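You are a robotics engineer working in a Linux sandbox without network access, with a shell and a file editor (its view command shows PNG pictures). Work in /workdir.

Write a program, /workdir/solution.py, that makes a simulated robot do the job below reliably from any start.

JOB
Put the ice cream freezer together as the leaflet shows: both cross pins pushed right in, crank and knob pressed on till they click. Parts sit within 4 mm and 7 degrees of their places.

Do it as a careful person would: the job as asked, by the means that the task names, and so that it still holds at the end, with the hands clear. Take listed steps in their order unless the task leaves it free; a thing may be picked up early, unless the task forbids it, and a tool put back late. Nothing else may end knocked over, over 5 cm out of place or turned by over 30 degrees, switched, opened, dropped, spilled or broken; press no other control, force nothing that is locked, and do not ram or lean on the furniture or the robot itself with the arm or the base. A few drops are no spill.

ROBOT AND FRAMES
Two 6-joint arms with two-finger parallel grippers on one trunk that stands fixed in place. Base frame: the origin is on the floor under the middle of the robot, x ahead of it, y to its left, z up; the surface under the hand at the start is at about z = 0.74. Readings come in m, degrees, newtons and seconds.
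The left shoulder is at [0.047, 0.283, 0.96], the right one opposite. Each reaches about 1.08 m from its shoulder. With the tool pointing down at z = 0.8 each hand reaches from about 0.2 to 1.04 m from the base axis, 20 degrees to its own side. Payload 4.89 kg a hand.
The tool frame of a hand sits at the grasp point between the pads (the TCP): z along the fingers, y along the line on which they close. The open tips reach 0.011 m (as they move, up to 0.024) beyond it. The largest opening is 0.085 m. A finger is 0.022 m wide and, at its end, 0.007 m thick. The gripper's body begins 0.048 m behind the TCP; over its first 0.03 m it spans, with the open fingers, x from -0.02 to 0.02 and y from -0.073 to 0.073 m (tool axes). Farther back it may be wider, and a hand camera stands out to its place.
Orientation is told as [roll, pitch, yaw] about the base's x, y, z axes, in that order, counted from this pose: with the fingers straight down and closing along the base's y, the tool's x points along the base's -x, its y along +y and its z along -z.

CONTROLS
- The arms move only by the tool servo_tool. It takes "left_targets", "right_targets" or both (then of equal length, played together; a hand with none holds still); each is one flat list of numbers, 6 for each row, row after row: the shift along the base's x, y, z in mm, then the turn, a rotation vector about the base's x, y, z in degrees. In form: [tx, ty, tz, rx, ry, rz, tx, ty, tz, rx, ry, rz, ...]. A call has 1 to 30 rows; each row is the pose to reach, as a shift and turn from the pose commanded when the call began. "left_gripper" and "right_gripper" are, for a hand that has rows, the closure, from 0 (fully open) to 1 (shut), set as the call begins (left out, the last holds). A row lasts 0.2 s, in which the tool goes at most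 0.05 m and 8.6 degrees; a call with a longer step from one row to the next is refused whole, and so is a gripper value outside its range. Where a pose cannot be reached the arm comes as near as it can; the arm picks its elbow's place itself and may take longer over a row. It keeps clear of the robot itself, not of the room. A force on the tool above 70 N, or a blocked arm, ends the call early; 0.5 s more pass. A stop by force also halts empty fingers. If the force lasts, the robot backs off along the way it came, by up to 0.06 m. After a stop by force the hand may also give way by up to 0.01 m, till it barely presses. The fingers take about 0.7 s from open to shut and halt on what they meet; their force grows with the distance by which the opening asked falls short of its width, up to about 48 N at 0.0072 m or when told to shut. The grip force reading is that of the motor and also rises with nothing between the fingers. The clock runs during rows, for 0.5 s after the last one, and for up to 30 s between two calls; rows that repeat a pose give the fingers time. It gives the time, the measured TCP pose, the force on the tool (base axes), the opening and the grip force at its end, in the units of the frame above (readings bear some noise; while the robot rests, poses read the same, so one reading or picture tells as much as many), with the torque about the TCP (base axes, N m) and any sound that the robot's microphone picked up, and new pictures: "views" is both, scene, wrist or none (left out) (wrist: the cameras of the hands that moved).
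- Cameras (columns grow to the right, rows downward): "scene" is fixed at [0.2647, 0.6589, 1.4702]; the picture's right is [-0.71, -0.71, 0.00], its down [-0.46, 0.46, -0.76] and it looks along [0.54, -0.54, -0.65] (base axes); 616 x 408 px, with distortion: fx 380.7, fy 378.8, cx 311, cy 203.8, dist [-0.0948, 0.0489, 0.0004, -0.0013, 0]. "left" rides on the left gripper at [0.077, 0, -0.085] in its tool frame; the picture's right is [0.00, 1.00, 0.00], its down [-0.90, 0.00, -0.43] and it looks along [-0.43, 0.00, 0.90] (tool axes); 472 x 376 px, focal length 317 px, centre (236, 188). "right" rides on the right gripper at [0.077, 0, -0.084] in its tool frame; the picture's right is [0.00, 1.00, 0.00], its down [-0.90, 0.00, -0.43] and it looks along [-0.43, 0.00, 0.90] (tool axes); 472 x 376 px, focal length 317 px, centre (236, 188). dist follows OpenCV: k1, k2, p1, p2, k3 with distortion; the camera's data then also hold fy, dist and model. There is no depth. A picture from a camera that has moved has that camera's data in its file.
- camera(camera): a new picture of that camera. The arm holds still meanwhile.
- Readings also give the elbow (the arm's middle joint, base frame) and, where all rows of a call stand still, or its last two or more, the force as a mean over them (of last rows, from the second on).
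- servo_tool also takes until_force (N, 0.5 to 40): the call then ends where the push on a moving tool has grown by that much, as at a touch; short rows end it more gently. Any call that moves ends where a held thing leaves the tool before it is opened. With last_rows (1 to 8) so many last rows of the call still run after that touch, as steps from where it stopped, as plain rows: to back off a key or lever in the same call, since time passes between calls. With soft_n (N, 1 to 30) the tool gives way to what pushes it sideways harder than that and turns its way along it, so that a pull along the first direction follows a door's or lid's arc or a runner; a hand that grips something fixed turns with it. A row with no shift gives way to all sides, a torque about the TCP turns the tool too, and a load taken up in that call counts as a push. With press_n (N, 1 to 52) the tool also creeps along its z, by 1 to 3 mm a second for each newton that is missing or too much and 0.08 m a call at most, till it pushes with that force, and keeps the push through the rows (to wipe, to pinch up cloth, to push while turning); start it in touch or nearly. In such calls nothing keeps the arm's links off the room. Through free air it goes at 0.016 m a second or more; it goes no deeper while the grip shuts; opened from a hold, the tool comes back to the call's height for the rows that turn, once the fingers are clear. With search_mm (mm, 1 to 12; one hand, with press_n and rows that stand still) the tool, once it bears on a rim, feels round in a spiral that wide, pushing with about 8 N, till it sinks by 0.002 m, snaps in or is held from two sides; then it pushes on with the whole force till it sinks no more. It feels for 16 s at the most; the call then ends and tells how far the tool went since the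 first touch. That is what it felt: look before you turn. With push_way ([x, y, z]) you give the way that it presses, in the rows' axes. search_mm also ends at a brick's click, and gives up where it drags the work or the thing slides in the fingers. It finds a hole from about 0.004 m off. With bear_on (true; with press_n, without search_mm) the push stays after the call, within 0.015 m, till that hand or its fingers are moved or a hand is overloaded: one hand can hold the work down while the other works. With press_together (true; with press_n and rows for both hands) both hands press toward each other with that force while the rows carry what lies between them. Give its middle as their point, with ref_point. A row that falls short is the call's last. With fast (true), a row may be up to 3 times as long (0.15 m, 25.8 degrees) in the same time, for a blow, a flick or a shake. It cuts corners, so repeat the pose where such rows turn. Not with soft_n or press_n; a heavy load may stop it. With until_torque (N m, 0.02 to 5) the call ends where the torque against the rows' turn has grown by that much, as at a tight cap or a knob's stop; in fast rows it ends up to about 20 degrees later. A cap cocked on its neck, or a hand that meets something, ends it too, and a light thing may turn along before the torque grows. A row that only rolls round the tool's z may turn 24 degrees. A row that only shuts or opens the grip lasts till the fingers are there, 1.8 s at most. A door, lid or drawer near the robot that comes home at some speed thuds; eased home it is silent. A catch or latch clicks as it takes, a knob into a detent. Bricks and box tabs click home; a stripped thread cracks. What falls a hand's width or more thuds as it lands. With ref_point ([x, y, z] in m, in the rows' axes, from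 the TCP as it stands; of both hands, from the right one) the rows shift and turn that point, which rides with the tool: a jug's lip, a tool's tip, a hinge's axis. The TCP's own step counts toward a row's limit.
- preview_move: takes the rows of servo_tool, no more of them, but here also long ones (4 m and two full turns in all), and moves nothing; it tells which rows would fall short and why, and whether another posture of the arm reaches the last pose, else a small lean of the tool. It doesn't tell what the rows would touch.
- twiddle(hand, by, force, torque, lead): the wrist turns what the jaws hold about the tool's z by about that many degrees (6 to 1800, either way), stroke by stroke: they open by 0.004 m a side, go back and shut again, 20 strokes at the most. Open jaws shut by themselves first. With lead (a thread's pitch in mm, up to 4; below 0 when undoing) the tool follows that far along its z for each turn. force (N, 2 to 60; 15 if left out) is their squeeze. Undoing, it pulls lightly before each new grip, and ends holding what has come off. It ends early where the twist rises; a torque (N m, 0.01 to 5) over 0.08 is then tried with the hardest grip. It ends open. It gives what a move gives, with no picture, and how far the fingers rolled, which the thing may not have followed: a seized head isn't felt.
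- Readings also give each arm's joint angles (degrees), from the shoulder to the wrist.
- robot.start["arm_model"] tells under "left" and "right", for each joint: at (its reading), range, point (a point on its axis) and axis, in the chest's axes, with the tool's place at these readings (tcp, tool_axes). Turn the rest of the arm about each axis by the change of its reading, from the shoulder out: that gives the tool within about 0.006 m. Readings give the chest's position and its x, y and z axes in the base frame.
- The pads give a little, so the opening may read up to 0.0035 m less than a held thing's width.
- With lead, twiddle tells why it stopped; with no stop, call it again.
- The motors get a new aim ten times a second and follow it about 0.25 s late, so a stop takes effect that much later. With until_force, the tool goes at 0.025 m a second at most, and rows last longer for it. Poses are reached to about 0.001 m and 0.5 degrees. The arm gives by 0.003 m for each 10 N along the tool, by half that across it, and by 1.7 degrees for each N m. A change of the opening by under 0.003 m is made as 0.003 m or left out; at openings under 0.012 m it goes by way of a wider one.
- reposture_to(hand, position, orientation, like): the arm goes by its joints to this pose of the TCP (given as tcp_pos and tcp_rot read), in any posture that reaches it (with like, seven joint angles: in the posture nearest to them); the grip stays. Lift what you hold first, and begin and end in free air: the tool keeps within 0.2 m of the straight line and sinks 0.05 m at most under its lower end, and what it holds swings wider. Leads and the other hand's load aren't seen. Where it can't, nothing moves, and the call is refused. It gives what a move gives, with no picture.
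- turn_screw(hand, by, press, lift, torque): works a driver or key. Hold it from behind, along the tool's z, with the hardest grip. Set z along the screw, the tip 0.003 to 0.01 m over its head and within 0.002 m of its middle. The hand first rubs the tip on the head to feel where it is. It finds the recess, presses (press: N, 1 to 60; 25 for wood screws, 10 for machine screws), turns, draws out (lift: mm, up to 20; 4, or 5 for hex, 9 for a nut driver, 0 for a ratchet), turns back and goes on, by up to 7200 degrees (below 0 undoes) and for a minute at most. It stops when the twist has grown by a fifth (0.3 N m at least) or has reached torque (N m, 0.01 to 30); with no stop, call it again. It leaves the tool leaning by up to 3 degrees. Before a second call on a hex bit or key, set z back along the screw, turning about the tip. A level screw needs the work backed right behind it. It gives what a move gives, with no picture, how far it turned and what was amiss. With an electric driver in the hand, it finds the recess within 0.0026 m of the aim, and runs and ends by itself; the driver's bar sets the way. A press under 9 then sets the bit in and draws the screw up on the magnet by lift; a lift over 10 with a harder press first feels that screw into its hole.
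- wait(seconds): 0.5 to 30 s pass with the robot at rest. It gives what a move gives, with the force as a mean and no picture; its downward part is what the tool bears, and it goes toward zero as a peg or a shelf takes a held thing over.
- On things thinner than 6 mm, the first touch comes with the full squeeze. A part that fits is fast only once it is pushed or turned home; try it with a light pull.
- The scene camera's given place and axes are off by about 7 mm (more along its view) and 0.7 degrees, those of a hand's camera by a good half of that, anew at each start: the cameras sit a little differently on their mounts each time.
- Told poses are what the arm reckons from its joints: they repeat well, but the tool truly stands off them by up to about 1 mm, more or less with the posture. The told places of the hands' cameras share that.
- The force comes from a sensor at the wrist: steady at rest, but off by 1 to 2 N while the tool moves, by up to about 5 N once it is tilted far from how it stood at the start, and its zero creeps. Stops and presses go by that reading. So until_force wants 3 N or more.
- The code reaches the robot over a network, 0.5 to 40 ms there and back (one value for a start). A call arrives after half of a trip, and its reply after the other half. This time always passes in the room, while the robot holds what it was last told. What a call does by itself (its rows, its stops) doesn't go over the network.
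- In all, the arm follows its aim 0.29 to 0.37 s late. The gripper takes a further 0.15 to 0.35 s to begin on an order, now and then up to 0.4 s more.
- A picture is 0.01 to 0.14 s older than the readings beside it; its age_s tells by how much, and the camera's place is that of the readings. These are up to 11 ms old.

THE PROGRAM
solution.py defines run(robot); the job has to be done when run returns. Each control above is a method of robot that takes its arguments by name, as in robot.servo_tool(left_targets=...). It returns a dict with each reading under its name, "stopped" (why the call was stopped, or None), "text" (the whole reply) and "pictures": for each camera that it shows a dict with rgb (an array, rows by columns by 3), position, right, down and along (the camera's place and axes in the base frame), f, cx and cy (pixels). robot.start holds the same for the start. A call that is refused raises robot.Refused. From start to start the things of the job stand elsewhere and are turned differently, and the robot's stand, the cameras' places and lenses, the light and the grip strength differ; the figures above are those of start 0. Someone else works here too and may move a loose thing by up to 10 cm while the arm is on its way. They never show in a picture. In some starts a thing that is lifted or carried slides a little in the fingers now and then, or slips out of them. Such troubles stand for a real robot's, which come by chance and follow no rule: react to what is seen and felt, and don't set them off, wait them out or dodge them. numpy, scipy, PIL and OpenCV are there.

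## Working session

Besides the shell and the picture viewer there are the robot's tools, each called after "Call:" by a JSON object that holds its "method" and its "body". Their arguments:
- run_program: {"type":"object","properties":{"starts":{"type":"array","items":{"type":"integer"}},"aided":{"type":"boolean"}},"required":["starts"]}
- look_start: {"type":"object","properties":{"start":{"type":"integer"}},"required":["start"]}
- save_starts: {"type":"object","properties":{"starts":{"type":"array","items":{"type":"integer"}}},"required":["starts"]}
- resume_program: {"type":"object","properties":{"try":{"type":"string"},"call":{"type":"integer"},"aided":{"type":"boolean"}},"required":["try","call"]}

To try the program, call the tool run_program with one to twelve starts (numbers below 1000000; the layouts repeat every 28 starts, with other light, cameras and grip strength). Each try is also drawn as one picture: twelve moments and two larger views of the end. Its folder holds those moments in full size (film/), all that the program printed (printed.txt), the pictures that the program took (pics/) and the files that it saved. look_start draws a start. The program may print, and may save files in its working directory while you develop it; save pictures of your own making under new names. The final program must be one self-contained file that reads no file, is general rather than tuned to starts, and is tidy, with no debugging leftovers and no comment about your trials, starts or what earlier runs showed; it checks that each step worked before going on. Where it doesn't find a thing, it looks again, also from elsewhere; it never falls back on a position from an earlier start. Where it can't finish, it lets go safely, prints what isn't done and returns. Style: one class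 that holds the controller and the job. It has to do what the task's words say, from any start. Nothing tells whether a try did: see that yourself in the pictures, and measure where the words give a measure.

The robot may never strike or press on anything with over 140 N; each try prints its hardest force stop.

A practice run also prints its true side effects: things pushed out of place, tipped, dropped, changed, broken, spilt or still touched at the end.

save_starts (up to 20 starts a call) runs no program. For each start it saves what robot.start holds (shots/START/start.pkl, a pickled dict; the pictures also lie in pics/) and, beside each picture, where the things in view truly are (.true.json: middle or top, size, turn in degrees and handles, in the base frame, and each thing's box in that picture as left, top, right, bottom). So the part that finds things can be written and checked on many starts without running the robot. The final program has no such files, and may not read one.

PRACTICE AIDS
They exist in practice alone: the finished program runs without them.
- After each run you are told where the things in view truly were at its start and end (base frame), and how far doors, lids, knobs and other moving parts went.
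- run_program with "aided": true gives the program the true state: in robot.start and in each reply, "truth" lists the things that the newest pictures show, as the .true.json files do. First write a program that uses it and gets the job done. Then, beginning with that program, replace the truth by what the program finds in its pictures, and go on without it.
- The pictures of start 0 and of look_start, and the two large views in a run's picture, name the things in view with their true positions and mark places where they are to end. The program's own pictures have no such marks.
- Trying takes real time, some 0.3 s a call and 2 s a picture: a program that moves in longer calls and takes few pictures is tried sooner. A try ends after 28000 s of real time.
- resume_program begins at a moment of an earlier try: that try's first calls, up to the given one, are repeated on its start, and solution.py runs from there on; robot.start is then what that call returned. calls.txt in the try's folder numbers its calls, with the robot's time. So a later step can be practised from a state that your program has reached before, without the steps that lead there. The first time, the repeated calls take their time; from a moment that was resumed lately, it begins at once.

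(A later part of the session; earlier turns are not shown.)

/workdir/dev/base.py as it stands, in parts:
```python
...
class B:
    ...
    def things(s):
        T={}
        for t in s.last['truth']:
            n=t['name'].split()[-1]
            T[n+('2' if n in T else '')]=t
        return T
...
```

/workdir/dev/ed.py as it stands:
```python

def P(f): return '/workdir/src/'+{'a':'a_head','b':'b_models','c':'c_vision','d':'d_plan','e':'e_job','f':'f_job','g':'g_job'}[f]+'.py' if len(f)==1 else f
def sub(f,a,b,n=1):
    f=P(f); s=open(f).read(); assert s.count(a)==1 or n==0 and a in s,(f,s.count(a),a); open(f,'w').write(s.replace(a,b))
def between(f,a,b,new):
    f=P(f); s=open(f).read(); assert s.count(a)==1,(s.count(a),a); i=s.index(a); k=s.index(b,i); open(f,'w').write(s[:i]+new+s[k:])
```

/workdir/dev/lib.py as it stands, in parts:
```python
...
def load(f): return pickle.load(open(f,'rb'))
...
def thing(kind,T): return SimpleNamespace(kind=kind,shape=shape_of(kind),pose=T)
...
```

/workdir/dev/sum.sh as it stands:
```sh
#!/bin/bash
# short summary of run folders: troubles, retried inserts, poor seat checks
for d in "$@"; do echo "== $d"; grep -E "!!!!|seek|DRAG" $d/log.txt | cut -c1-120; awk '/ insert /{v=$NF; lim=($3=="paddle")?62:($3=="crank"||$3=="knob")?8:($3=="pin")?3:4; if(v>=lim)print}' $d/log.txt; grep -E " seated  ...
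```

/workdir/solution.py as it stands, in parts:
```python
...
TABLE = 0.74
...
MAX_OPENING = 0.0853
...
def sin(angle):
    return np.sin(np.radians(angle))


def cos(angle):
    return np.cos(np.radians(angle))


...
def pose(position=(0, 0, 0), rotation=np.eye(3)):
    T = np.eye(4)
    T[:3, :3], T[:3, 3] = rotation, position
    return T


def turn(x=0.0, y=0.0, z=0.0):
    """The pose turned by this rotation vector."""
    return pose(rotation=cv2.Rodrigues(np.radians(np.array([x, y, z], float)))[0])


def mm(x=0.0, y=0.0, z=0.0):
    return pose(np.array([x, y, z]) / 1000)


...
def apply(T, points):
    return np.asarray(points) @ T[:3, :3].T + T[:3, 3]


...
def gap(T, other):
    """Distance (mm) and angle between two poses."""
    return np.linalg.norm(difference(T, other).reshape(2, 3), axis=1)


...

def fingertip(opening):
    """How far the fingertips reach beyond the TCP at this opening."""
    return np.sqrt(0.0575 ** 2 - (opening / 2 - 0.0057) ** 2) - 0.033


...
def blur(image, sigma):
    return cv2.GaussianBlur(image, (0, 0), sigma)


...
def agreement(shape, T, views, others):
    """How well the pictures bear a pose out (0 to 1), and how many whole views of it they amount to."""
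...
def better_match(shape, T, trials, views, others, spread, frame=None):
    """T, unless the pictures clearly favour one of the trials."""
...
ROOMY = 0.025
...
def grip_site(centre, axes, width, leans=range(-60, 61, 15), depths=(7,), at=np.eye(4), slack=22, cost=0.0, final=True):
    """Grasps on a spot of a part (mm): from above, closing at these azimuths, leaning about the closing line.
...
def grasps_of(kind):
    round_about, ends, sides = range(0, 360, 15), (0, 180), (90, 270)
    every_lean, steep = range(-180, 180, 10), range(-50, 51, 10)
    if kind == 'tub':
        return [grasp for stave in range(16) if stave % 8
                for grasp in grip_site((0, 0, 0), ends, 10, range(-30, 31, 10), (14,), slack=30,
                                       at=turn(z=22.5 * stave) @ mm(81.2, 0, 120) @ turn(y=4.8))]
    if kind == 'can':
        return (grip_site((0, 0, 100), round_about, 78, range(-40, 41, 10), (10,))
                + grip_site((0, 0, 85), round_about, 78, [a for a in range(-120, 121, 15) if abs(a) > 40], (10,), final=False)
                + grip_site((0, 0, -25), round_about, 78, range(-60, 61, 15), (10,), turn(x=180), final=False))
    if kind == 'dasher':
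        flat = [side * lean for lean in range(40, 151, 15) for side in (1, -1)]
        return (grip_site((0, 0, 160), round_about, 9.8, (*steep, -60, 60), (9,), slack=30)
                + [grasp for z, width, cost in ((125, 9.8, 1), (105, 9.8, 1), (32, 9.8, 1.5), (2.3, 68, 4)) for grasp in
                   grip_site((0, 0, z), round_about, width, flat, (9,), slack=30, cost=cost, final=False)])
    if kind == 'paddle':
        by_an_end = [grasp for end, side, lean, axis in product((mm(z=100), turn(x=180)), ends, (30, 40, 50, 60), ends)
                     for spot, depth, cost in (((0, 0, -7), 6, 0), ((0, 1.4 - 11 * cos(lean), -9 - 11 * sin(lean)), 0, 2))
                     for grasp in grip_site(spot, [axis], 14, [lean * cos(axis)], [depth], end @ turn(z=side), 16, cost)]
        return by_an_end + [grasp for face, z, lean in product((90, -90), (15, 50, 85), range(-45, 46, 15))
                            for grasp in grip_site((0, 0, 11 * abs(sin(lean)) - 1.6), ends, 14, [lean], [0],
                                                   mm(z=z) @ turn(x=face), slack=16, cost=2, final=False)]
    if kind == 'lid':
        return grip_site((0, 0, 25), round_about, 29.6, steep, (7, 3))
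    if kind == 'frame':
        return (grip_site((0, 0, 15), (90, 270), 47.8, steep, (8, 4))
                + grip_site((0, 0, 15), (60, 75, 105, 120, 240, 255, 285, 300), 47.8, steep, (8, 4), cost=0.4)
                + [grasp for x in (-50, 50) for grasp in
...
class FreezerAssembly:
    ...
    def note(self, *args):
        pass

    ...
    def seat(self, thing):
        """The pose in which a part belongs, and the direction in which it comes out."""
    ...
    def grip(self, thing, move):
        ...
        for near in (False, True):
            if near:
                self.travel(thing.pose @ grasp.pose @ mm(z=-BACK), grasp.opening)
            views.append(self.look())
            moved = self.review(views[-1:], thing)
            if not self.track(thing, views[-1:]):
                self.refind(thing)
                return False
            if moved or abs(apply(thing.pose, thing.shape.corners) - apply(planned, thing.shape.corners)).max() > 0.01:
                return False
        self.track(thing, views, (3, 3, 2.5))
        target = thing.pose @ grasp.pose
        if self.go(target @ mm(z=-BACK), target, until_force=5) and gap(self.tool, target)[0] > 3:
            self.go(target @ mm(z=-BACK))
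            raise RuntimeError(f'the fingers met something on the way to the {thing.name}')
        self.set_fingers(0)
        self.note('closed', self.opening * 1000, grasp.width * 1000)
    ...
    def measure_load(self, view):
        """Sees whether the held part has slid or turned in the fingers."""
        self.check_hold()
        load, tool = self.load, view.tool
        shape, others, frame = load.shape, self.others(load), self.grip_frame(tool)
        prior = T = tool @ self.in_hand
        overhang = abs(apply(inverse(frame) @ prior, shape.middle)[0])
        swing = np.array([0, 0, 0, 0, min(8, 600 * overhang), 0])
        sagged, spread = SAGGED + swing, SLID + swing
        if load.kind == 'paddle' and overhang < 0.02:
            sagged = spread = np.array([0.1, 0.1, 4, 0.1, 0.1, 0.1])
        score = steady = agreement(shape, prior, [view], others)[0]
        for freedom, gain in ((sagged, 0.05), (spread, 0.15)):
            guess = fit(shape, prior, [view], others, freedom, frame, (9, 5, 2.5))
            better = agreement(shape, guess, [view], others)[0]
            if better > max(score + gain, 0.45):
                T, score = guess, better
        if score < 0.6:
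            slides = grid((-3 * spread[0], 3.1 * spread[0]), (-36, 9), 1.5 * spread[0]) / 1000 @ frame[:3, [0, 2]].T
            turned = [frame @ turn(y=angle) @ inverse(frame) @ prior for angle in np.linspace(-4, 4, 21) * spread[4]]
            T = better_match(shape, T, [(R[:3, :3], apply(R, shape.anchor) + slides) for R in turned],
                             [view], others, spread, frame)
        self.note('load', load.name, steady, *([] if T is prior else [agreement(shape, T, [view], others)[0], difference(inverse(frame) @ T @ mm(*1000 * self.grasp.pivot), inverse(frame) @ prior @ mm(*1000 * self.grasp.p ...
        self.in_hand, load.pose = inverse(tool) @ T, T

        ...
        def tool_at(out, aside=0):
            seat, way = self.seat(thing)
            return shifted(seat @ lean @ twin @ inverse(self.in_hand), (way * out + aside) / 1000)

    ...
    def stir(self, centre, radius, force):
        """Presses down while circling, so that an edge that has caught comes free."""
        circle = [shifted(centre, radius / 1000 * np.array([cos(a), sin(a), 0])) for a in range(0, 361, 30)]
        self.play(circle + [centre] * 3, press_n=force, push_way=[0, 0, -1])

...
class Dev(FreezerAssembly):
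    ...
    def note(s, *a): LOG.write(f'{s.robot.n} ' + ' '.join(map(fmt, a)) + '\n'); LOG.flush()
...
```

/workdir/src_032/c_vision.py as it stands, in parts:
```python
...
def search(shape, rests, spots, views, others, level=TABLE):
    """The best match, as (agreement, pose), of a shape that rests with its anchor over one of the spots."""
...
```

Call:
{"method": "run_program", "body": {"starts": [86,87,88,89,90,91,92,93,94], "aided": true}}

```text
start 86: the program ran to its end; ended at 656 s after 352 calls; force stops 0; side effects: none; picture: runs/040_start86/film.png
truly, at the start (base frame, m): ice cream freezer tub middle [0.781, -0.045, 0.828], turned 5.0 degrees; cream can middle [0.694, 0.138, 0.798], turned -18.0 degrees; freezer dasher middle [0.994, 0.055, 0.831], turned -3.0 degrees; beech paddle middle [0.83, 0.33, 0.804], turned -84.0 degrees; beech paddle middle [0.886, 0.336, 0.804], turned -84.0 degrees; can lid middle [0.719, 0.355, 0.756], turned 112.0 degrees; crank frame middle [0.851, -0.392, 0.752], turned 7.0 degrees; cross pin middle [0.745, -0.177, 0.748], turned -64.0 degrees; cross pin middle [0.644, -0.2, 0.748], turned 61.0 degrees; freezer crank middle [0.866, -0.274, 0.756], turned -109.0 degrees; crank knob middle [0.667, -0.333, 0.753], turned 172.0 degrees
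truly, at the end (base frame, m): ice cream freezer tub middle [0.722, 0.03, 0.828], turned -90.0 degrees; cream can middle [0.723, 0.031, 0.812], turned -44.0 degrees; can lid middle [0.723, 0.03, 0.878], turned 84.0 degrees; crank frame middle [0.723, 0.03, 0.91], turned 90.0 degrees; cross pin middle [0.71, -0.058, 0.906], turned -90.0 degrees; cross pin middle [0.71, 0.119, 0.906], turned -90.0 degrees; freezer crank middle [0.724, -0.001, 0.939], turned -89.0 degrees; crank knob middle [0.724, -0.035, 0.954], turned 59.0 degrees
Trying again: the knob slipped out
The freezer is put together.
calls 352 pics 125 t 656 cpu 94 MB 243

start 87: the program ran to its end; ended at 650 s after 350 calls; force stops 0; side effects: none; picture: runs/040_start87/film.png
truly, at the start (base frame, m): ice cream freezer tub middle [0.931, 0.033, 0.828], turned -4.0 degrees; cream can middle [0.701, 0.295, 0.798], turned 78.0 degrees; freezer dasher middle [0.727, 0.098, 0.831], turned 29.0 degrees; beech paddle middle [0.857, 0.324, 0.804], turned -79.0 degrees; beech paddle middle [0.912, 0.334, 0.804], turned -79.0 degrees; can lid middle [0.941, 0.197, 0.756], turned -74.0 degrees; crank frame middle [0.937, -0.379, 0.752], turned 69.0 degrees; cross pin middle [0.679, -0.091, 0.748], turned -163.0 degrees; cross pin middle [0.785, -0.255, 0.748], turned -93.0 degrees; freezer crank middle [0.925, -0.201, 0.752], turned 140.0 degrees; crank knob middle [0.718, -0.346, 0.753], turned -76.0 degrees
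truly, at the end (base frame, m): ice cream freezer tub middle [0.752, 0.06, 0.828], turned -90.0 degrees; cream can middle [0.752, 0.061, 0.812], turned 31.0 degrees; can lid middle [0.752, 0.06, 0.878], turned -98.0 degrees; crank frame middle [0.752, 0.06, 0.91], turned 90.0 degrees; cross pin middle [0.739, -0.028, 0.906], turned -90.0 degrees; cross pin middle [0.739, 0.148, 0.906], turned -90.0 degrees; freezer crank middle [0.753, 0.029, 0.939], turned -89.0 degrees; crank knob middle [0.754, -0.005, 0.954], turned -15.0 degrees
The freezer is put together.
calls 350 pics 124 t 650 cpu 100 MB 243

start 88: the program ran to its end; ended at 653 s after 351 calls; force stops 0; side effects: none; picture: runs/040_start88/film.png
truly, at the start (base frame, m): ice cream freezer tub middle [0.762, 0.039, 0.828], turned 91.0 degrees; cream can middle [0.72, 0.247, 0.798], turned 1.0 degrees; freezer dasher middle [0.932, 0.229, 0.831], turned 160.0 degrees; beech paddle middle [0.918, 0.355, 0.804], turned -82.0 degrees; beech paddle middle [0.974, 0.363, 0.804], turned -82.0 degrees; can lid middle [0.764, 0.446, 0.756], turned 64.0 degrees; crank frame middle [0.861, -0.328, 0.752], turned 83.0 degrees; cross pin middle [0.738, -0.109, 0.748], turned -88.0 degrees; cross pin middle [0.747, -0.166, 0.748], turned 169.0 degrees; freezer crank middle [0.833, -0.164, 0.752], turned 138.0 degrees; crank knob middle [0.686, -0.275, 0.753], turned -84.0 degrees
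truly, at the end (base frame, m): ice cream freezer tub middle [0.75, 0.07, 0.828], turned -90.0 degrees; cream can middle [0.75, 0.07, 0.812], turned -23.0 degrees; can lid middle [0.75, 0.07, 0.878], turned 31.0 degrees; crank frame middle [0.75, 0.07, 0.91], turned 90.0 degrees; cross pin middle [0.738, 0.158, 0.906], turned -90.0 degrees; cross pin middle [0.737, -0.019, 0.906], turned -90.0 degrees; freezer crank middle [0.751, 0.038, 0.939], turned -89.0 degrees; crank knob middle [0.752, 0.004, 0.954], turned -169.0 degrees
The freezer is put together.
calls 351 pics 124 t 653 cpu 101 MB 243

start 89: the program ran to its end; ended at 597 s after 307 calls; force stops 0; side effects: none; picture: runs/040_start89/film.png
truly, at the start (base frame, m): ice cream freezer tub middle [0.76, -0.005, 0.828], turned -128.0 degrees; cream can middle [0.727, 0.202, 0.798], turned 116.0 degrees; freezer dasher middle [0.959, 0.203, 0.831], turned 70.0 degrees; beech paddle middle [0.898, 0.334, 0.804], turned -102.0 degrees; beech paddle middle [0.953, 0.322, 0.804], turned -102.0 degrees; can lid middle [0.734, 0.429, 0.756], turned -33.0 degrees; crank frame middle [0.912, -0.316, 0.752], turned 102.0 degrees; cross pin middle [0.658, -0.186, 0.748], turned 122.0 degrees; cross pin middle [0.754, -0.261, 0.748], turned -109.0 degrees; freezer crank middle [0.833, -0.204, 0.756], turned -93.0 degrees; crank knob middle [0.761, -0.356, 0.753], turned 153.0 degrees
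truly, at the end (base frame, m): ice cream freezer tub middle [0.752, 0.009, 0.828], turned -89.0 degrees; cream can middle [0.752, 0.01, 0.812], turned 122.0 degrees; can lid middle [0.752, 0.01, 0.878], turned -74.0 degrees; crank frame middle [0.752, 0.009, 0.91], turned -89.0 degrees; cross pin middle [0.739, 0.098, 0.906], turned -91.0 degrees; cross pin middle [0.74, -0.078, 0.906], turned -90.0 degrees; freezer crank middle [0.753, -0.022, 0.939], turned -89.0 degrees; crank knob middle [0.754, -0.056, 0.954], turned -162.0 degrees
The freezer is put together.
calls 307 pics 106 t 597 cpu 92 MB 243

start 90: the program ran to its end; ended at 796 s after 419 calls; force stops 0; side effects: none; picture: runs/040_start90/film.png
truly, at the start (base frame, m): ice cream freezer tub middle [0.84, 0.048, 0.828], turned 16.0 degrees; cream can middle [0.767, 0.233, 0.798], turned 11.0 degrees; freezer dasher middle [0.999, 0.305, 0.831], turned -149.0 degrees; beech paddle middle [0.842, 0.343, 0.804], turned -99.0 degrees; beech paddle middle [0.898, 0.334, 0.804], turned -99.0 degrees; can lid middle [0.712, 0.35, 0.756], turned -74.0 degrees; crank frame middle [0.818, -0.396, 0.752], turned -84.0 degrees; cross pin middle [0.689, -0.133, 0.748], turned -138.0 degrees; cross pin middle [0.752, -0.286, 0.748], turned 4.0 degrees; freezer crank middle [0.804, -0.176, 0.752], turned 122.0 degrees; crank knob middle [0.698, -0.365, 0.753], turned -103.0 degrees
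truly, at the end (base frame, m): ice cream freezer tub middle [0.742, 0.05, 0.828], turned -89.0 degrees; cream can middle [0.742, 0.051, 0.812], turned -56.0 degrees; can lid middle [0.742, 0.051, 0.878], turned -105.0 degrees; crank frame middle [0.742, 0.05, 0.91], turned 91.0 degrees; cross pin middle [0.731, -0.038, 0.906], turned -89.0 degrees; cross pin middle [0.73, 0.138, 0.906], turned -90.0 degrees; freezer crank middle [0.743, 0.018, 0.939], turned -88.0 degrees; crank knob middle [0.744, -0.016, 0.954], turned -167.0 degrees
Trying again: the crank slipped out
Trying again: as it is held now, the crank does not reach its seat
Trying again: the crank slipped out
The freezer is put together.
calls 419 pics 147 t 796 cpu 107 MB 243

start 91: the program ran to its end; ended at 726 s after 376 calls; force stops 0; side effects: none; picture: runs/040_start91/film.png
truly, at the start (base frame, m): ice cream freezer tub middle [0.842, -0.111, 0.828], turned 77.0 degrees; cream can middle [0.632, -0.029, 0.798], turned 153.0 degrees; freezer dasher middle [0.874, 0.086, 0.831], turned -98.0 degrees; beech paddle middle [0.88, 0.241, 0.804], turned -95.0 degrees; beech paddle middle [0.936, 0.235, 0.804], turned -95.0 degrees; can lid middle [0.693, 0.193, 0.756], turned -133.0 degrees; crank frame middle [0.689, -0.563, 0.752], turned -71.0 degrees; cross pin middle [0.693, -0.177, 0.748], turned 168.0 degrees; cross pin middle [0.714, -0.293, 0.748], turned 31.0 degrees; freezer crank middle [0.723, -0.4, 0.752], turned 2.0 degrees; crank knob middle [0.634, -0.416, 0.753], turned 40.0 degrees
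truly, at the end (base frame, m): ice cream freezer tub middle [0.722, -0.058, 0.828], turned -90.0 degrees; cream can middle [0.722, -0.058, 0.812], turned 151.0 degrees; can lid middle [0.722, -0.058, 0.878], turned -165.0 degrees; crank frame middle [0.722, -0.058, 0.91], turned 90.0 degrees; cross pin middle [0.709, 0.03, 0.906], turned -90.0 degrees; cross pin middle [0.709, -0.146, 0.906], turned -90.0 degrees; freezer crank middle [0.722, -0.09, 0.939], turned -90.0 degrees; crank knob middle [0.723, -0.124, 0.954], turned -54.0 degrees
The freezer is put together.
calls 376 pics 130 t 726 cpu 96 MB 243

start 92: the program ran to its end; ended at 638 s after 342 calls; force stops 0; side effects: none; picture: runs/040_start92/film.png
truly, at the start (base frame, m): ice cream freezer tub middle [0.86, 0.05, 0.828], turned -82.0 degrees; cream can middle [0.732, 0.282, 0.798], turned -5.0 degrees; freezer dasher middle [0.873, 0.301, 0.831], turned -8.0 degrees; beech paddle middle [0.955, 0.401, 0.804], turned -102.0 degrees; beech paddle middle [1.01, 0.39, 0.804], turned -102.0 degrees; can lid middle [0.779, 0.524, 0.756], turned -112.0 degrees; crank frame middle [0.73, -0.228, 0.752], turned -178.0 degrees; cross pin middle [0.664, 0.022, 0.748], turned 25.0 degrees; cross pin middle [0.717, -0.155, 0.748], turned -31.0 degrees; freezer crank middle [0.857, -0.13, 0.752], turned 2.0 degrees; crank knob middle [0.833, -0.344, 0.753], turned -20.0 degrees; paddle holder middle [0.982, 0.395, 0.758], turned -102.0 degrees
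truly, at the end (base frame, m): ice cream freezer tub middle [0.721, 0.04, 0.828], turned -90.0 degrees; cream can middle [0.721, 0.041, 0.812], turned -53.0 degrees; can lid middle [0.721, 0.041, 0.878], turned -164.0 degrees; crank frame middle [0.721, 0.04, 0.91], turned -90.0 degrees; cross pin middle [0.708, -0.048, 0.906], turned -90.0 degrees; cross pin middle [0.709, 0.128, 0.906], turned -90.0 degrees; freezer crank middle [0.721, 0.008, 0.939], turned -89.0 degrees; crank knob middle [0.721, -0.026, 0.954], turned -19.0 degrees
The freezer is put together.
calls 342 pics 120 t 638 cpu 98 MB 244

start 93: the program ran to its end; ended at 642 s after 347 calls; force stops 0; side effects: none; picture: runs/040_start93/film.png
truly, at the start (base frame, m): ice cream freezer tub middle [0.829, -0.004, 0.828], turned 178.0 degrees; cream can middle [0.767, 0.271, 0.798], turned 5.0 degrees; freezer dasher middle [0.868, 0.159, 0.831], turned 154.0 degrees; beech paddle middle [0.869, 0.298, 0.804], turned -118.0 degrees; beech paddle middle [0.919, 0.272, 0.804], turned -118.0 degrees; can lid middle [0.766, 0.466, 0.756], turned -152.0 degrees; crank frame middle [0.925, -0.211, 0.752], turned -83.0 degrees; cross pin middle [0.655, -0.047, 0.748], turned 12.0 degrees; cross pin middle [0.677, -0.115, 0.748], turned 108.0 degrees; freezer crank middle [0.806, -0.209, 0.756], turned -105.0 degrees; crank knob middle [0.693, -0.227, 0.753], turned 120.0 degrees; paddle holder middle [0.894, 0.285, 0.758], turned -118.0 degrees
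truly, at the end (base frame, m): ice cream freezer tub middle [0.721, 0.0, 0.828], turned -90.0 degrees; cream can middle [0.721, 0.001, 0.812], turned -36.0 degrees; can lid middle [0.72, 0.0, 0.878], turned 151.0 degrees; crank frame middle [0.72, 0.0, 0.91], turned 90.0 degrees; cross pin middle [0.709, -0.089, 0.906], turned -90.0 degrees; cross pin middle [0.708, 0.087, 0.906], turned -90.0 degrees; freezer crank middle [0.721, -0.031, 0.939], turned -89.0 degrees; crank knob middle [0.721, -0.065, 0.954], turned -165.0 degrees
The freezer is put together.
calls 347 pics 120 t 642 cpu 99 MB 243

start 94: the program ran to its end; ended at 648 s after 376 calls; force stops 0; side effects: none; picture: runs/040_start94/film.png
truly, at the start (base frame, m): ice cream freezer tub middle [0.775, 0.104, 0.828], turned 40.0 degrees; cream can middle [1.003, 0.141, 0.798], turned -92.0 degrees; freezer dasher middle [0.976, 0.338, 0.831], turned -156.0 degrees; beech paddle middle [0.824, 0.463, 0.804], turned -95.0 degrees; beech paddle middle [0.88, 0.458, 0.804], turned -95.0 degrees; can lid middle [0.703, 0.503, 0.756], turned 94.0 degrees; crank frame middle [0.922, -0.172, 0.752], turned -92.0 degrees; cross pin middle [0.763, -0.087, 0.748], turned 87.0 degrees; cross pin middle [0.667, -0.098, 0.748], turned -82.0 degrees; freezer crank middle [0.855, -0.124, 0.752], turned -89.0 degrees; crank knob middle [0.723, -0.292, 0.753], turned 67.0 degrees; paddle holder middle [0.852, 0.46, 0.758], turned -95.0 degrees
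truly, at the end (base frame, m): ice cream freezer tub middle [0.734, 0.109, 0.828], turned -90.0 degrees; cream can middle [0.734, 0.11, 0.812], turned -144.0 degrees; can lid middle [0.734, 0.11, 0.878], turned 33.0 degrees; crank frame middle [0.733, 0.109, 0.91], turned 90.0 degrees; cross pin middle [0.721, 0.197, 0.906], turned -89.0 degrees; cross pin middle [0.721, 0.021, 0.906], turned -89.0 degrees; freezer crank middle [0.733, 0.078, 0.939], turned -90.0 degrees; crank knob middle [0.733, 0.044, 0.954], turned -22.0 degrees
The freezer is put together.
calls 376 pics 132 t 648 cpu 98 MB 243
```

```bash
cd /workdir; dev/sum.sh runs/040_* | grep -v "insert knob" | cut -c1-110
```

```text
== runs/040_start86
181 seek frame 0.90 <760 -394 740 lean0 yaw7>
310 !!!! RuntimeError('the knob slipped out')
321 seek knob 0.91 <659 -91 751 lean85 yaw-156>
== runs/040_start87
== runs/040_start88
== runs/040_start89
== runs/040_start90
269 !!!! RuntimeError('the crank slipped out')
274 seek crank 0.77 <904 -250 740 lean0 yaw-48>
302 !!!! RuntimeError('as it is held now, the crank does not reach its seat')
326 !!!! RuntimeError('the crank slipped out')
337 seek crank 0.77 <821 -287 740 lean0 yaw-21>
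299 insert crank 16.19
== runs/040_start91
== runs/040_start92
== runs/040_start93
234 insert pin 1 34.42
239 insert pin 1 34.56
244 insert pin 1 35.50
249 insert pin 1 38.04
== runs/040_start94
151 seek lid 0.86 <649 478 739 lean0 yaw175>
83 insert dasher 112.90
88 insert dasher 113.05
222 insert pin 1 35.12
227 insert pin 1 34.34
367 seated knob 0.95 1.00 4.59 | err [-0.5 -0.8 3.1] y-22 t0 z933
```

```bash
cd /workdir && awk '$1>=285 && $1<=303 || /\[(28[5-9]|29[0-9]|30[0-3])\]/' runs/040_start90/log.txt | grep -v "track tub" | cut -c1-140; echo; awk '/===== install pin 1/{f=1} f' runs/040_start93/log.txt | head -62 | tail -50| grep -v "^   \[" | cut -c1-140
```

```text
   [285] r5 u5 p 904.3 -248.4 772.9 r -0 0 -49 F 0 0 0 w47.2  
   [286] r4 g1.00 p 904.5 -248.7 773.2 r -0 -0 -49 F 0 0 0 w25.7  
286 closed 25.70 25.40
287 gripped 0.71 [0.1 -0.1 -0.0 -0.5 0.1 0.7]
   [288] r5  p 903.9 -248.8 803.0 r -0 -0 -49 F 0 -0 -1 w25.7  
289 load crank 0.74 | err [0.4 -0.1 -0.7] y132 t0 z770
   [290] r28  p 740.9 50.5 1002.7 r 0 0 90 F 1 0 -1 w25.7  
291 load crank 0.41 0.61 [0.0 -0.5 0.9 -0.4 -3.1 0.7] | err [-1.0 0.1 -1.2] y-89 t4 z964
291 track frame 0.53 0.45 [-0.0 0.3 -0.0 -0.0 -0.0 0.0] | err [-0.3 -0.6 0.8] y91 t0 z898
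   [292] r4 u4 p 740.1 51.1 979.1 r 0 4 89 F 1 -0 -1 w25.7  
293 load crank 0.58 | err [0.1 -1.0 1.2] y-89 t1 z945
293 track frame 0.58 0.52 [0.1 0.1 -0.2 0.0 0.0 0.0] | err [-0.3 -0.4 0.5] y91 t0 z898
   [294] r2 u4 p 740.9 51.4 978.5 r 0 4 89 F 0 -0 -1 w25.7  
   [295] r7 u4 s1 p 741.1 51.5 957.2 r 0 4 89 F 0 0 1 w25.7 TOUCH 
   [296] r2 u4 s1 p 741.2 51.5 957.2 r 0 4 89 F 0 0 1 w25.7 TOUCH 
   [297] r2 u4 s1 p 741.2 51.5 957.1 r 0 4 89 F 0 -0 1 w25.7 TOUCH 
   [298] r2 u10 s1 p 741.2 51.6 957.0 r 0 4 89 F 0 -0 7 w25.7  
299 load crank 0.55 0.67 [-1.4 0.1 3.1 0.2 -36.8 1.1] | err [-0.5 5.4 -20.8] y-89 t0 z924
299 track frame 0.62 0.58 [0.0 0.1 -0.1 0.1 0.0 -0.1] | err [-0.3 -0.2 0.4] y91 t0 z898
299 insert crank 16.19
   [300] r3  p 741.4 51.7 967.1 r 0 4 89 F 0 -0 -1 w25.7  
301 load crank 0.63 | err [-0.5 5.4 -21.8] y-89 t0 z934
301 track frame 0.63 0.61 [-0.0 0.0 -0.2 -0.0 0.0 0.1] | err [-0.2 -0.3 0.1] y91 t0 z898
   [302] r4  p 741.4 51.9 993.6 r 0 4 89 F 1 0 -1 w25.7  
302 !!!! RuntimeError('as it is held now, the crank does not reach its seat')
   [303] r24  p 751.6 -258.2 989.9 r -0 40 -62 F 0 0 -2 w25.7  

223 gripped 0.91 [0.4 -0.2 0.2 -0.1 0.0 0.6]
225 load pin 1 0.86 0.95 [-0.2 -0.0 0.2 -0.1 0.3 -0.4] | err [0.0 0.2 0.4] y90 t0 z769
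229 load pin 1 0.96 | err [-1.3 -1.0 0.8] y-90 t1 z897
229 track tub 0.90 0.24 [-0.9 -0.4 -0.0 0.0 0.1 0.2] | err [-0.7 -0.7 -0.1] y-90 t0 z740
231 load pin 1 0.94 | err [-1.1 -0.4 0.9] y-90 t0 z897
231 track tub 0.80 0.25 [-0.1 0.1 -0.1 0.0 -0.0 0.0] | err [-0.8 -0.7 -0.2] y-90 t0 z740
234 load pin 1 0.95 1.00 [-0.1 0.0 0.1 -0.0 0.3 -0.4] | err [-1.2 -0.5 1.0] y-90 t0 z897
234 track tub 0.92 0.22 [0.3 0.1 0.0 0.1 0.0 -0.2] | err [-0.5 -0.8 -0.2] y-90 t0 z740
234 insert pin 1 34.42
236 load pin 1 0.98 | err [-1.0 -1.0 1.0] y-90 t0 z897
236 track tub 0.86 0.25 [-0.3 -0.4 0.0 -0.1 0.0 0.0] | err [-0.8 -0.9 -0.2] y-90 t0 z740
239 load pin 1 0.98 | err [-0.5 -0.8 1.1] y-90 t0 z897
239 track tub 0.91 0.24 [0.0 0.3 0.1 0.1 0.0 -0.0] | err [-0.7 -0.9 -0.1] y-90 t0 z740
239 insert pin 1 34.56
241 load pin 1 0.98 | err [-0.5 -0.2 0.6] y-90 t0 z897
241 track tub 0.80 0.25 [0.3 -0.1 -0.1 -0.1 -0.0 0.1] | err [-0.5 -0.7 -0.2] y-90 t0 z740
244 load pin 1 0.99 | err [-1.3 -0.7 0.5] y-90 t0 z897
244 track tub 0.92 0.24 [-0.0 0.2 0.0 0.2 0.0 -0.2] | err [-0.6 -0.9 -0.2] y-90 t0 z740
244 insert pin 1 35.50
246 load pin 1 0.98 | err [-0.7 -0.4 0.4] y-90 t0 z896
246 track tub 0.82 0.24 [0.1 -0.1 -0.1 -0.2 0.0 -0.0] | err [-0.5 -0.6 -0.2] y-90 t0 z740
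249 load pin 1 0.99 | err [-0.7 -0.8 0.9] y-90 t0 z894
249 track tub 0.90 0.23 [0.2 -0.1 -0.0 0.1 -0.0 -0.0] | err [-0.4 -0.9 -0.3] y-90 t0 z740
249 insert pin 1 38.04
251 load pin 1 0.98 | err [-1.3 -0.2 0.9] y-90 t0 z894
251 track tub 0.80 0.24 [-0.2 -0.1 0.1 -0.1 0.0 0.2] | err [-0.6 -0.8 -0.2] y-90 t0 z740
255 load pin 1 0.86 | err [-1.1 -0.9 1.0] y-90 t0 z898
255 track tub 0.76 0.30 [0.4 0.3 0.4 0.2 -0.3 -0.2] | err [-1.8 -0.9 0.0] y-90 t0 z740
255 insert pin 1 -0.15
```

```bash
cd /workdir && grep -E " load .*\] \| err" runs/0[234]*/log.txt | python -c "
import sys,re
for l in sys.stdin:
    m=re.search(r'runs/(\S+)/log.txt:(\d+) load (.*?) (\d\.\d\d) (\d\.\d\d) \[(.*?)\] \| (.*)',l)
    if m:
        d=list(map(float,m[6].split()))
        if max(map(abs,d[3:]))>6 or max(map(abs,d[:3]))>5: print(m[1],m[2],m[3],m[4],m[5],d,m[7])
" | cut -c1-150
```

```text
029_start57 37 tub 0.40 0.78 [-0.1, -0.1, -6.0, -0.1, -0.1, -0.1] err [0.2 -0.6 0.3] y-90 t1 z762
031_start50 120 dasher 0.25 0.56 [-0.1, 0.3, 0.3, -0.5, 20.3, -1.9] err [-17.1 16.1 0.1] y44 t110 z701
032_start61 37 tub 0.30 0.58 [-0.4, -0.2, -6.3, -0.3, 0.4, -0.2] err [-0.5 0.6 1.1] y-90 t1 z761
034_start69 162 paddle 2 0.81 0.87 [-0.0, 0.0, -7.0, 0.0, 0.0, 0.0] err [-1.2 0.4 -7.2] y-57 t1 z784
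034_start76 191 frame 0.16 0.64 [-0.5, -0.1, -8.5, 0.0, -0.9, -0.3] err [0.1 -0.2 2.4] y90 t0 z958
034_start76 216 pin 1 0.62 0.86 [1.1, -0.1, 2.0, 0.2, -11.9, -0.6] err [-1.5 -0.2 -3.4] y89 t165 z770
035_start76 216 pin 1 0.57 0.98 [0.5, -0.1, 2.9, 0.0, -13.6, -0.6] err [-2.7 -0.2 -1.0] y89 t165 z770
037_start76 219 pin 1 0.59 0.91 [0.3, -0.1, 2.7, 0.0, -10.0, -0.4] err [-2.0 -0.7 -0.4] y89 t169 z897
038_start76 219 pin 1 0.62 0.96 [0.4, -0.1, 2.6, 0.0, -9.9, -0.3] err [-2.3 -0.6 -0.7] y89 t170 z896
039_start82 103 dasher 0.29 0.79 [-0.8, 0.0, -14.8, 0.1, -0.2, 0.3] err [-0.7 0.6 1.0] y90 t0 z755
040_start90 267 crank 0.40 0.76 [2.5, 0.3, -3.9, 0.1, -17.9, 0.2] err [3.5 -2.8 -5.4] y121 t19 z742
040_start90 299 crank 0.55 0.67 [-1.4, 0.1, 3.1, 0.2, -36.8, 1.1] err [-0.5 5.4 -20.8] y-89 t0 z924
040_start90 305 crank 0.33 0.70 [-0.6, 0.4, -4.1, 0.8, 33.7, -0.9] err [-0.8 3.8 -2.3] y120 t34 z762
```

```bash
cd /workdir/dev && python - <<'E'
from ed import *
sub('g', """            T = better_match(shape, T, [(R[:3, :3], apply(R, shape.anchor) + slides) for R in turned],
                             [view], others, spread, frame)
""", """            guess = better_match(shape, T, [(R[:3, :3], apply(R, shape.anchor) + slides) for R in turned],
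                                 [view], others, spread, frame)
            # The wider the swing, the clearer the picture has to show it.
            if agreement(shape, guess, [view], others)[0] > score + 0.006 * gap(guess, T)[1]:
                T = guess
""")
E
cd .. && cat build.py && python build.py final && (python -m pyflakes solution.py 2>&1 | head); awk 'length>120{print FILENAME": "FNR": "length}' solution.py | wc -l; awk 'length>124{print FNR": "$0}' solution.py; grep -n "steady\|note\|rgb=" solution.py
```

```text
import glob,sys,re
src=[open(f).read().strip('\n') for f in sorted(glob.glob('/workdir/src/*.py'))]
text=''
for s in src: text+=('' if not text else '\n\n' if s.startswith('    ') else '\n\n\n')+s
text+='\n'
a=dict(x.split('=') for x in sys.argv[2:])
if sys.argv[1]=='dev':
    text+=f"RESUME={a.get('resume') and '/workdir/'+a['resume']!r}\nSTOP={a.get('stop')!r}\n"+open('/workdir/dev/wrap.py').read()
else:
    text=text.replace('    def note(self, *args):\n        pass\n\n','')
    text=re.sub(r'^ *self\.note\(.*\)\n','',text,flags=re.M).replace(", rgb=picture['rgb']",'')
compile(text,'solution.py','exec'); open('/workdir/solution.py','w').write(text); print(text.count('\n'),'lines')
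1847 lines
python3.13: No module named pyflakes
13
582:     hints = [cv2.dilate(blur(np.float32(hint * mask), 1), around) - np.float32(0.4 * mask) for hint, mask in zip(hints, masks)]
749:                 + grip_site((0, 0, 85), round_about, 78, [a for a in range(-120, 121, 15) if abs(a) > 40], (10,), final=False)
942:             return min(0.015, *(np.clip(least, 0.0005, 0.005) + 0.2 * np.linalg.norm((T - end)[:2, 3]) for end, least in ends))
1594:                     self.stir(tool_at(depth(), (self.things['tub'].pose - self.seat(thing)[0])[:3, 3] * [1000, 1000, 0]), radius, 4)
1480:        score = steady = agreement(shape, prior, [view], others)[0]
```

```bash
cd /workdir && awk 'length>120{print FNR": "$0}' solution.py; cat > dev/lint.py <<'E'
import ast,sys,collections,re
src=open('/workdir/solution.py').read(); t=ast.parse(src)
for f in ast.walk(t):
    if isinstance(f,ast.FunctionDef):
        st={n.id for n in ast.walk(f) if isinstance(n,ast.Name) and isinstance(n.ctx,ast.Store)}|{a.arg for a in f.args.args}
        ld={n.id for n in ast.walk(f) if isinstance(n,ast.Name) and isinstance(n.ctx,ast.Load)}
        u=st-ld-{'_','self'}
        if u: print('unused in',f.name,u)
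        if len(re.findall(r'\b'+f.name+r'\b',src))<2: print('never called',f.name)
for n in t.body:
    if isinstance(n,ast.Assign):
        for m in ast.walk(n.targets[0]):
            if isinstance(m,ast.Name) and len(re.findall(r'\b'+m.id+r'\b',src))<2: print('unused const',m.id)
    if isinstance(n,(ast.Import,ast.ImportFrom)):
        for a in n.names:
            if len(re.findall(r'\b'+(a.asname or a.name)+r'\b',src))<2: print('unused import',a.name)
E
python dev/lint.py
```

```text
335:     table_warm, table_cold = (np.median(warm[yellow]), np.median(cold[yellow])) if yellow.mean() > 0.02 else (0.09, -0.6)
442:     return normal, length, steps[best[1]] + np.clip(0.25 * (before[best] - after[best]) / bend, -0.3, 0.3), strength[best]
559:         if len(best) < count and all(abs(apply(T, shape.corners) - apply(B, shape.corners)).max() > apart for B in best):
582:     hints = [cv2.dilate(blur(np.float32(hint * mask), 1), around) - np.float32(0.4 * mask) for hint, mask in zip(hints, masks)]
734:         width=width / 1000, opening=min(MAX_OPENING, (width + slack) / 1000), pivot=apply(at @ mm(*centre), np.zeros(3)),
749:                 + grip_site((0, 0, 85), round_about, 78, [a for a in range(-120, 121, 15) if abs(a) > 40], (10,), final=False)
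758:                      for spot, depth, cost in (((0, 0, -7), 6, 0), ((0, 1.4 - 11 * cos(lean), -9 - 11 * sin(lean)), 0, 2))
759:                      for grasp in grip_site(spot, [axis], 14, [lean * cos(axis)], [depth], end @ turn(z=side), 16, cost)]
936:                 nearest = min(nearest, points[:, 2].min() - TABLE, tree.query(points, distance_upper_bound=ROOMY)[0].min())
942:             return min(0.015, *(np.clip(least, 0.0005, 0.005) + 0.2 * np.linalg.norm((T - end)[:2, 3]) for end, least in ends))
1248:         costs = (4 * np.linalg.norm(spots - thing.pose[:2, 3], axis=1) + 8 * abs(spots[:, 0] - 0.73) + 2 * abs(spots[:, 1])
1452:         return pose(apply(tool @ self.in_hand, self.grasp.pivot), np.stack([level, closing, np.cross(level, closing)], 1))
1594:                     self.stir(tool_at(depth(), (self.things['tub'].pose - self.seat(thing)[0])[:3, 3] * [1000, 1000, 0]), radius, 4)
never called __init__
unused in measure_load {'steady'}
```

```bash
cd /workdir/dev && python - <<'E'
from ed import *
sub('c', """    table_warm, table_cold = (np.median(warm[yellow]), np.median(cold[yellow])) if yellow.mean() > 0.02 else (0.09, -0.6)
""", """    table_warm, table_cold = np.median([warm[yellow], cold[yellow]], axis=1) if yellow.mean() > 0.02 else (0.09, -0.6)
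""")
sub('c', """    return normal, length, steps[best[1]] + np.clip(0.25 * (before[best] - after[best]) / bend, -0.3, 0.3), strength[best]
""", """    offset = steps[best[1]] + np.clip(0.25 * (before[best] - after[best]) / bend, -0.3, 0.3)
    return normal, length, offset, strength[best]
""")
sub('c', """        if len(best) < count and all(abs(apply(T, shape.corners) - apply(B, shape.corners)).max() > apart for B in best):
""", """        if len(best) < count and all(displacement(shape, T, other) > apart for other in best):
""")
sub('b', """def fingertip(opening):""", '''def displacement(shape, T, other):
    """How far the shape's corners move between two poses, at most, along any axis."""
    return abs(apply(T, shape.corners) - apply(other, shape.corners)).max()


def fingertip(opening):''')
sub('g', "if moved or abs(apply(thing.pose, thing.shape.corners) - apply(planned, thing.shape.corners)).max() > 0.01:",
 "if moved or displacement(thing.shape, thing.pose, planned) > 0.01:")
sub('c', """    hints = [cv2.dilate(blur(np.float32(hint * mask), 1), around) - np.float32(0.4 * mask) for hint, mask in zip(hints, masks)]
""", """    hints = [cv2.dilate(blur(np.float32(hint * mask), 1), around) - np.float32(0.4 * mask)
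             for hint, mask in zip(hints, masks)]
""")
sub('d', """        width=width / 1000, opening=min(MAX_OPENING, (width + slack) / 1000), pivot=apply(at @ mm(*centre), np.zeros(3)),
""", """        width=width / 1000, opening=min(MAX_OPENING, (width + slack) / 1000), pivot=(at @ mm(*centre))[:3, 3],
""")
sub('d', """        return (grip_site((0, 0, 100), round_about, 78, range(-40, 41, 10), (10,))
                + grip_site((0, 0, 85), round_about, 78, [a for a in range(-120, 121, 15) if abs(a) > 40], (10,), final=False)
""", """        flat = [lean for lean in range(-120, 121, 15) if abs(lean) > 40]
        return (grip_site((0, 0, 100), round_about, 78, range(-40, 41, 10), (10,))
                + grip_site((0, 0, 85), round_about, 78, flat, (10,), final=False)
""")
between('d', "        by_an_end = [grasp", "        return by_an_end", """        by_an_end = []
        for end, side, lean, axis in product((mm(z=100), turn(x=180)), ends, (30, 40, 50, 60), ends):
            by_a_face = (0, 1.4 - 11 * cos(lean), -9 - 11 * sin(lean))
            for spot, depth, cost in (((0, 0, -7), 6, 0), (by_a_face, 0, 2)):
                by_an_end += grip_site(spot, [axis], 14, [lean * cos(axis)], [depth], end @ turn(z=side), 16, cost)
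""")
sub('e', """                nearest = min(nearest, points[:, 2].min() - TABLE, tree.query(points, distance_upper_bound=ROOMY)[0].min())
""", """                distances = tree.query(points, distance_upper_bound=ROOMY)[0]
                nearest = min(nearest, points[:, 2].min() - TABLE, distances.min())
""")
sub('e', """            return min(0.015, *(np.clip(least, 0.0005, 0.005) + 0.2 * np.linalg.norm((T - end)[:2, 3]) for end, least in ends))
""", """            return min(0.015, *(np.clip(least, 0.0005, 0.005) + 0.2 * np.linalg.norm((T - end)[:2, 3])
                                for end, least in ends))
""")
sub('f', """        costs = (4 * np.linalg.norm(spots - thing.pose[:2, 3], axis=1) + 8 * abs(spots[:, 0] - 0.73) + 2 * abs(spots[:, 1])
""", """        costs = (4 * np.linalg.norm(spots - thing.pose[:2, 3], axis=1) + abs(spots - [0.73, 0]) @ [8, 2]
""")
sub('g', """        return pose(apply(tool @ self.in_hand, self.grasp.pivot), np.stack([level, closing, np.cross(level, closing)], 1))
""", """        axes = np.stack([level, closing, np.cross(level, closing)], 1)
        return pose(apply(tool @ self.in_hand, self.grasp.pivot), axes)
""")
sub('g', """                    self.stir(tool_at(depth(), (self.things['tub'].pose - self.seat(thing)[0])[:3, 3] * [1000, 1000, 0]), radius, 4)
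""", """                    to_middle = (self.things['tub'].pose - self.seat(thing)[0])[:3, 3] * [1000, 1000, 0]
                    self.stir(tool_at(depth(), to_middle), radius, 4)
""")
sub('g', "score = steady = agreement(shape, prior, [view], others)[0]", "score = agreement(shape, prior, [view], others)[0]")
sub('g', "self.note('load', load.name, steady, ", "self.note('load', load.name, agreement(shape, prior, [view], others)[0], ")
E
cd .. && python build.py final && awk 'length>120{print FNR": "$0}' solution.py; python dev/lint.py; grep -n "#" solution.py | grep -v -- "----" | cut -c1-150; cat dev/t5.py | head -40
```

```text
1861 lines
never called __init__
227:        # It faces the robot, give or take 60 degrees.
844:# How far (mm, degrees) a fit may stray: on the table, in a seat, under closing fingers, pushed or sagging in them.
851:# For each part, in mm out of its seat: where it hovers, is aimed, is steered to and is far enough in to let go.
1504:            # The wider the swing, the clearer the picture has to show it.
1583:        # A paddle leans a little outward, so that the finger passes the dasher's shaft.
1638:            # The arm stops a little beside its aim; each stroke allows for what the last one showed.
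from off import *
import re
def layout(st):
    TR={}
    for c in ['scene','right','left']:
        for t in json.load(open(f'../shots/{st}/pics/000_{c}.true.json'))['things']: TR[t['name'].split()[-1],tuple(t['centre'])]=t
    j=Off()
    rng=np.random.default_rng(st); n={}
    for (k,_),t in TR.items():
        if k in('holder','leaflet'): continue
        P=truepose(k,t); T=P[0]
        if T is None: R=turn(z=rng.uniform(0,360))@shape_of(k).rests[0]; T=shifted(R,np.r_[(t['centre']-apply(R,[0,0,0.0225]))[:2],0.74])
        n[k]=n.get(k,0)+1; j.add(k+(f' {n[k]}' if k in('pin','paddle') else ''),T,'holder' if k=='paddle' else None)
    a,b=j.things['paddle 1'].pose,j.things['paddle 2'].pose; j.add('holder',pose((*(a+b)[:2,3]/2,0.74),a[:3,:3]))
    c=np.vstack([apply(t.pose,t.shape.corners) for t in j.things.values()]); ty=j.things['tub'].pose[1,3]
    lf=[t for (k,_),t in TR.items() if k=='leaflet']; cy=j.things['frame'].pose[1,3]
    j.add('leaflet',pose((max(0.97,c[c[:,1]<-0.15,0].max()+0.02),min(-0.23,ty-0.33),0.74))@turn(z=-90))
    sp=grid((0.59,1.2),(-0.62,0.68),0.005); j.table=SimpleNamespace(spots=sp,inset=np.minimum(sp[:,0]-0.59,np.minimum(sp[:,1]+0.62,0.68-sp[:,1])))
    return j
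VERB=os.environ.get('V')
if __name__=='__main__':
  for st in map(int,sys.argv[1:]):
    j=layout(st); t0=time.time(); j.run(); print(st,f'{time.time()-t0:.0f}s rows {j.rows}',' '.join(j.log if VERB or os.environ.get('A') else [x for x in j.log if not re.search(r'\[[lr]0 [0-4]\.',x)]),flush=True)
```

```bash
cd /workdir/dev && (time (seq 0 27 | OMP_NUM_THREADS=1 timeout 560 xargs -P 2 -n 1 python t5.py)) 2>&1 | cut -c1-200
```

```text
The freezer is put together.
1 10s rows 1232 site[0.71 0.05] site[0.71 0.05] lid[l0 -0.2] crank[r2 15.7] crank[r1 10.2] knob[r1 9.0] knob[r0 -0.3]
The freezer is put together.
0 13s rows 1408 site[0.73 0.08]['dasher'] site[0.73 0.08] site[0.73 0.08] can[l0 -0.3] lid[l0 -0.2] crank[r2 16.0] crank[r1 10.3] knob[r1 8.7] knob[r0 -0.3]
The freezer is put together.
2 6s rows 1129 site[0.73 0.04]['can'] site[0.73 0.04] tub[l0 -0.0] site[0.73 0.04] can[l0 -0.3] lid[l0 -0.2] knob[r1 8.7] knob[r0 -0.3]
The freezer is put together.
3 11s rows 1243 site[0.75 0.06]['dasher'] site[0.75 0.06] tub[l0 -0.1] site[0.75 0.06] can[l0 -0.3] dasher[l0 -0.2] crank[r2 17.2] crank[r1 10.5]
The freezer is put together.
4 8s rows 1246 site[0.75 0.07] site[0.75 0.07] lid[l0 -0.2] crank[r2 16.9] crank[r1 11.1] knob[r1 8.8] knob[r0 -0.3]
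The freezer is put together.
6 7s rows 1157 site[0.73 0.05] site[0.73 0.05] can[l0 -0.3] lid[l0 -0.2] crank[r1 15.1] knob[r1 9.0] knob[r0 -0.2]
The freezer is put together.
5 8s rows 1126 site[0.75 0.01] tub[r0 -0.2] site[0.75 0.01] can[r0 -0.1] lid[l0 -0.2] knob[r1 8.7] knob[r0 -0.3]
The freezer is put together.
8 7s rows 1254 site[0.72 0.04]['pin 1'] site[0.72 0.04] tub[r0 -0.1] site[0.72 0.04] dasher[l0 -0.2] lid[l0 -0.2] crank[r1 11.1] knob[r1 10.1]
The freezer is put together.
7 8s rows 1347 site[ 0.72 -0.06]['can', 'pin 1'] site[ 0.72 -0.06]['pin 1'] site[ 0.72 -0.06] site[ 0.72 -0.06] dasher[l0 -0.1] lid[l0 -0.2] crank[r1 13.4] knob[r1 9.0] knob[r0 -0.3]
The freezer is put together.
9 7s rows 1199 site[0.72 0.  ]['pin 1', 'pin 2'] site[0.72 0.  ]['pin 2'] site[0.72 0.  ] tub[r0 -0.1] site[0.72 0.  ] dasher[l0 -0.2] lid[l0 -0.2] knob[r1 8.6] knob[r0 -0.3]
The freezer is put together.
10 6s rows 1181 site[0.73 0.11] site[0.73 0.11] lid[l0 -0.2] crank[r1 11.1] knob[r0 5.1]
The freezer is put together.
11 7s rows 1299 site[0.75 0.11]['can', 'pin 1'] site[0.75 0.11]['pin 1'] site[0.75 0.11] site[0.75 0.11] lid[l0 -0.2] crank[r1 13.5] knob[r0 -0.0]
The freezer is put together.
12 9s rows 1493 site[ 0.72 -0.04]['can', 'dasher', 'pin 1'] site[ 0.72 -0.04]['dasher', 'pin 1'] site[ 0.72 -0.04]['pin 1'] site[ 0.72 -0.04] tub[l1 5.7] site[ 0.72 -0.04] tub[l0 -0.0] site[ 0.72 -0.0
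The freezer is put together.
13 8s rows 1220 site[ 0.7  -0.02]['can', 'pin 1'] site[ 0.7  -0.02]['pin 1'] site[ 0.7  -0.02] tub[l0 -0.1] site[ 0.7  -0.02] can[l0 -0.3] dasher[l0 -0.3] lid[l0 -0.2] knob[r1 8.8] knob[r0 -0.3]
The freezer is put together.
14 11s rows 1237 site[0.77 0.06] site[0.77 0.06] can[r0 -0.1] pin 1[r1 9.5] crank[r1 11.3] knob[r1 8.7] knob[r0 -0.2]
The freezer is put together.
15 8s rows 1138 site[0.76 0.08]['can'] site[0.76 0.08] tub[l0 -0.2] site[0.76 0.08] can[l0 -0.3] lid[l0 -0.2] crank[r1 13.6] knob[r0 -0.2]
The freezer is put together.
16 11s rows 1182 site[0.73 0.04] tub[r0 -0.1] site[0.73 0.04] can[r0 -0.0] lid[l0 -0.2] crank[r2 17.3] crank[r1 11.0] knob[r1 9.0] knob[r0 -0.3]
The freezer is put together.
17 12s rows 1251 site[0.72 0.11] site[0.72 0.11] dasher[l0 -0.1] pin 1[r1 6.0] crank[r1 10.7] knob[r1 9.1] knob[r0 -0.3]
The freezer is put together.
18 8s rows 1130 site[0.72 0.03]['can'] site[0.72 0.03] site[0.72 0.03] can[l0 -0.3] dasher[l0 -0.2] lid[l0 -0.2] crank[r1 10.8] knob[r0 6.3]
The freezer is put together.
19 9s rows 1218 site[0.73 0.1 ]['can', 'lid'] site[0.73 0.1 ]['lid'] site[0.73 0.1 ] tub[l0 -0.1] site[0.73 0.1 ] can[l0 -0.3] knob[r1 8.7] knob[r0 -0.3]
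The freezer is put together.
20 9s rows 1204 site[0.76 0.01]['pin 1'] site[0.76 0.01] tub[r0 -0.1] site[0.76 0.01] can[r0 -0.1] lid[l0 -0.2] crank[r1 10.9] knob[r1 8.7] knob[r0 -0.3]
The freezer is put together.
22 7s rows 1078 site[0.75 0.02] tub[r0 -0.1] site[0.75 0.02] can[r0 -0.2] knob[r1 8.6] knob[r0 -0.3]
The freezer is put together.
21 11s rows 1237 site[0.75 0.07] tub[r0 -0.2] site[0.75 0.07] lid[l0 -0.2] crank[r2 16.6] crank[r1 10.7] knob[r1 8.5] knob[r0 -0.3]
The freezer is put together.
24 11s rows 1220 site[0.75 0.05] tub[r0 -0.1] site[0.75 0.05] lid[l0 -0.2] crank[r2 16.0] crank[r1 10.4] knob[r1 9.5] knob[r0 -0.3]
The freezer is put together.
23 12s rows 1250 site[ 0.72 -0.02]['pin 1'] site[ 0.72 -0.02] tub[r0 -0.2] site[ 0.72 -0.02] can[r0 -0.0] lid[l0 -0.2] crank[r2 16.2] crank[r1 10.6] knob[r1 8.7] knob[r0 -0.3]
The freezer is put together.
26 9s rows 1197 site[0.75 0.05]['can'] site[0.75 0.05] tub[l0 -0.0] site[0.75 0.05] can[l0 -0.3] lid[l0 -0.2] crank[r1 10.8] knob[r1 9.4] knob[r0 -0.3]
The freezer is put together.
25 10s rows 1244 site[0.73 0.  ]['dasher'] site[0.73 0.  ] tub[l0 -0.2] site[0.73 0.  ] can[l1 11.3] can[l0 -0.1] dasher[l0 -0.2] lid[l0 -0.2] crank[r1 11.5] knob[r1 8.6] knob[r0 -0.3]
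The freezer is put together.
27 10s rows 1233 site[0.72 0.01]['can'] site[0.72 0.01] tub[l0 -0.1] site[0.72 0.01] can[l0 -0.3] dasher[l0 -0.3] lid[l0 -0.2] crank[r1 13.7] knob[r1 8.7] knob[r0 -0.3]

real	2m26.014s
user	4m35.629s
sys	0m2.753s
```

```bash
cd /workdir && python build.py final && cp -r src src_041 && md5sum solution.py
```

```text
1861 lines
75ce6e61e7a92b21bec5992d804cb99b  solution.py
```

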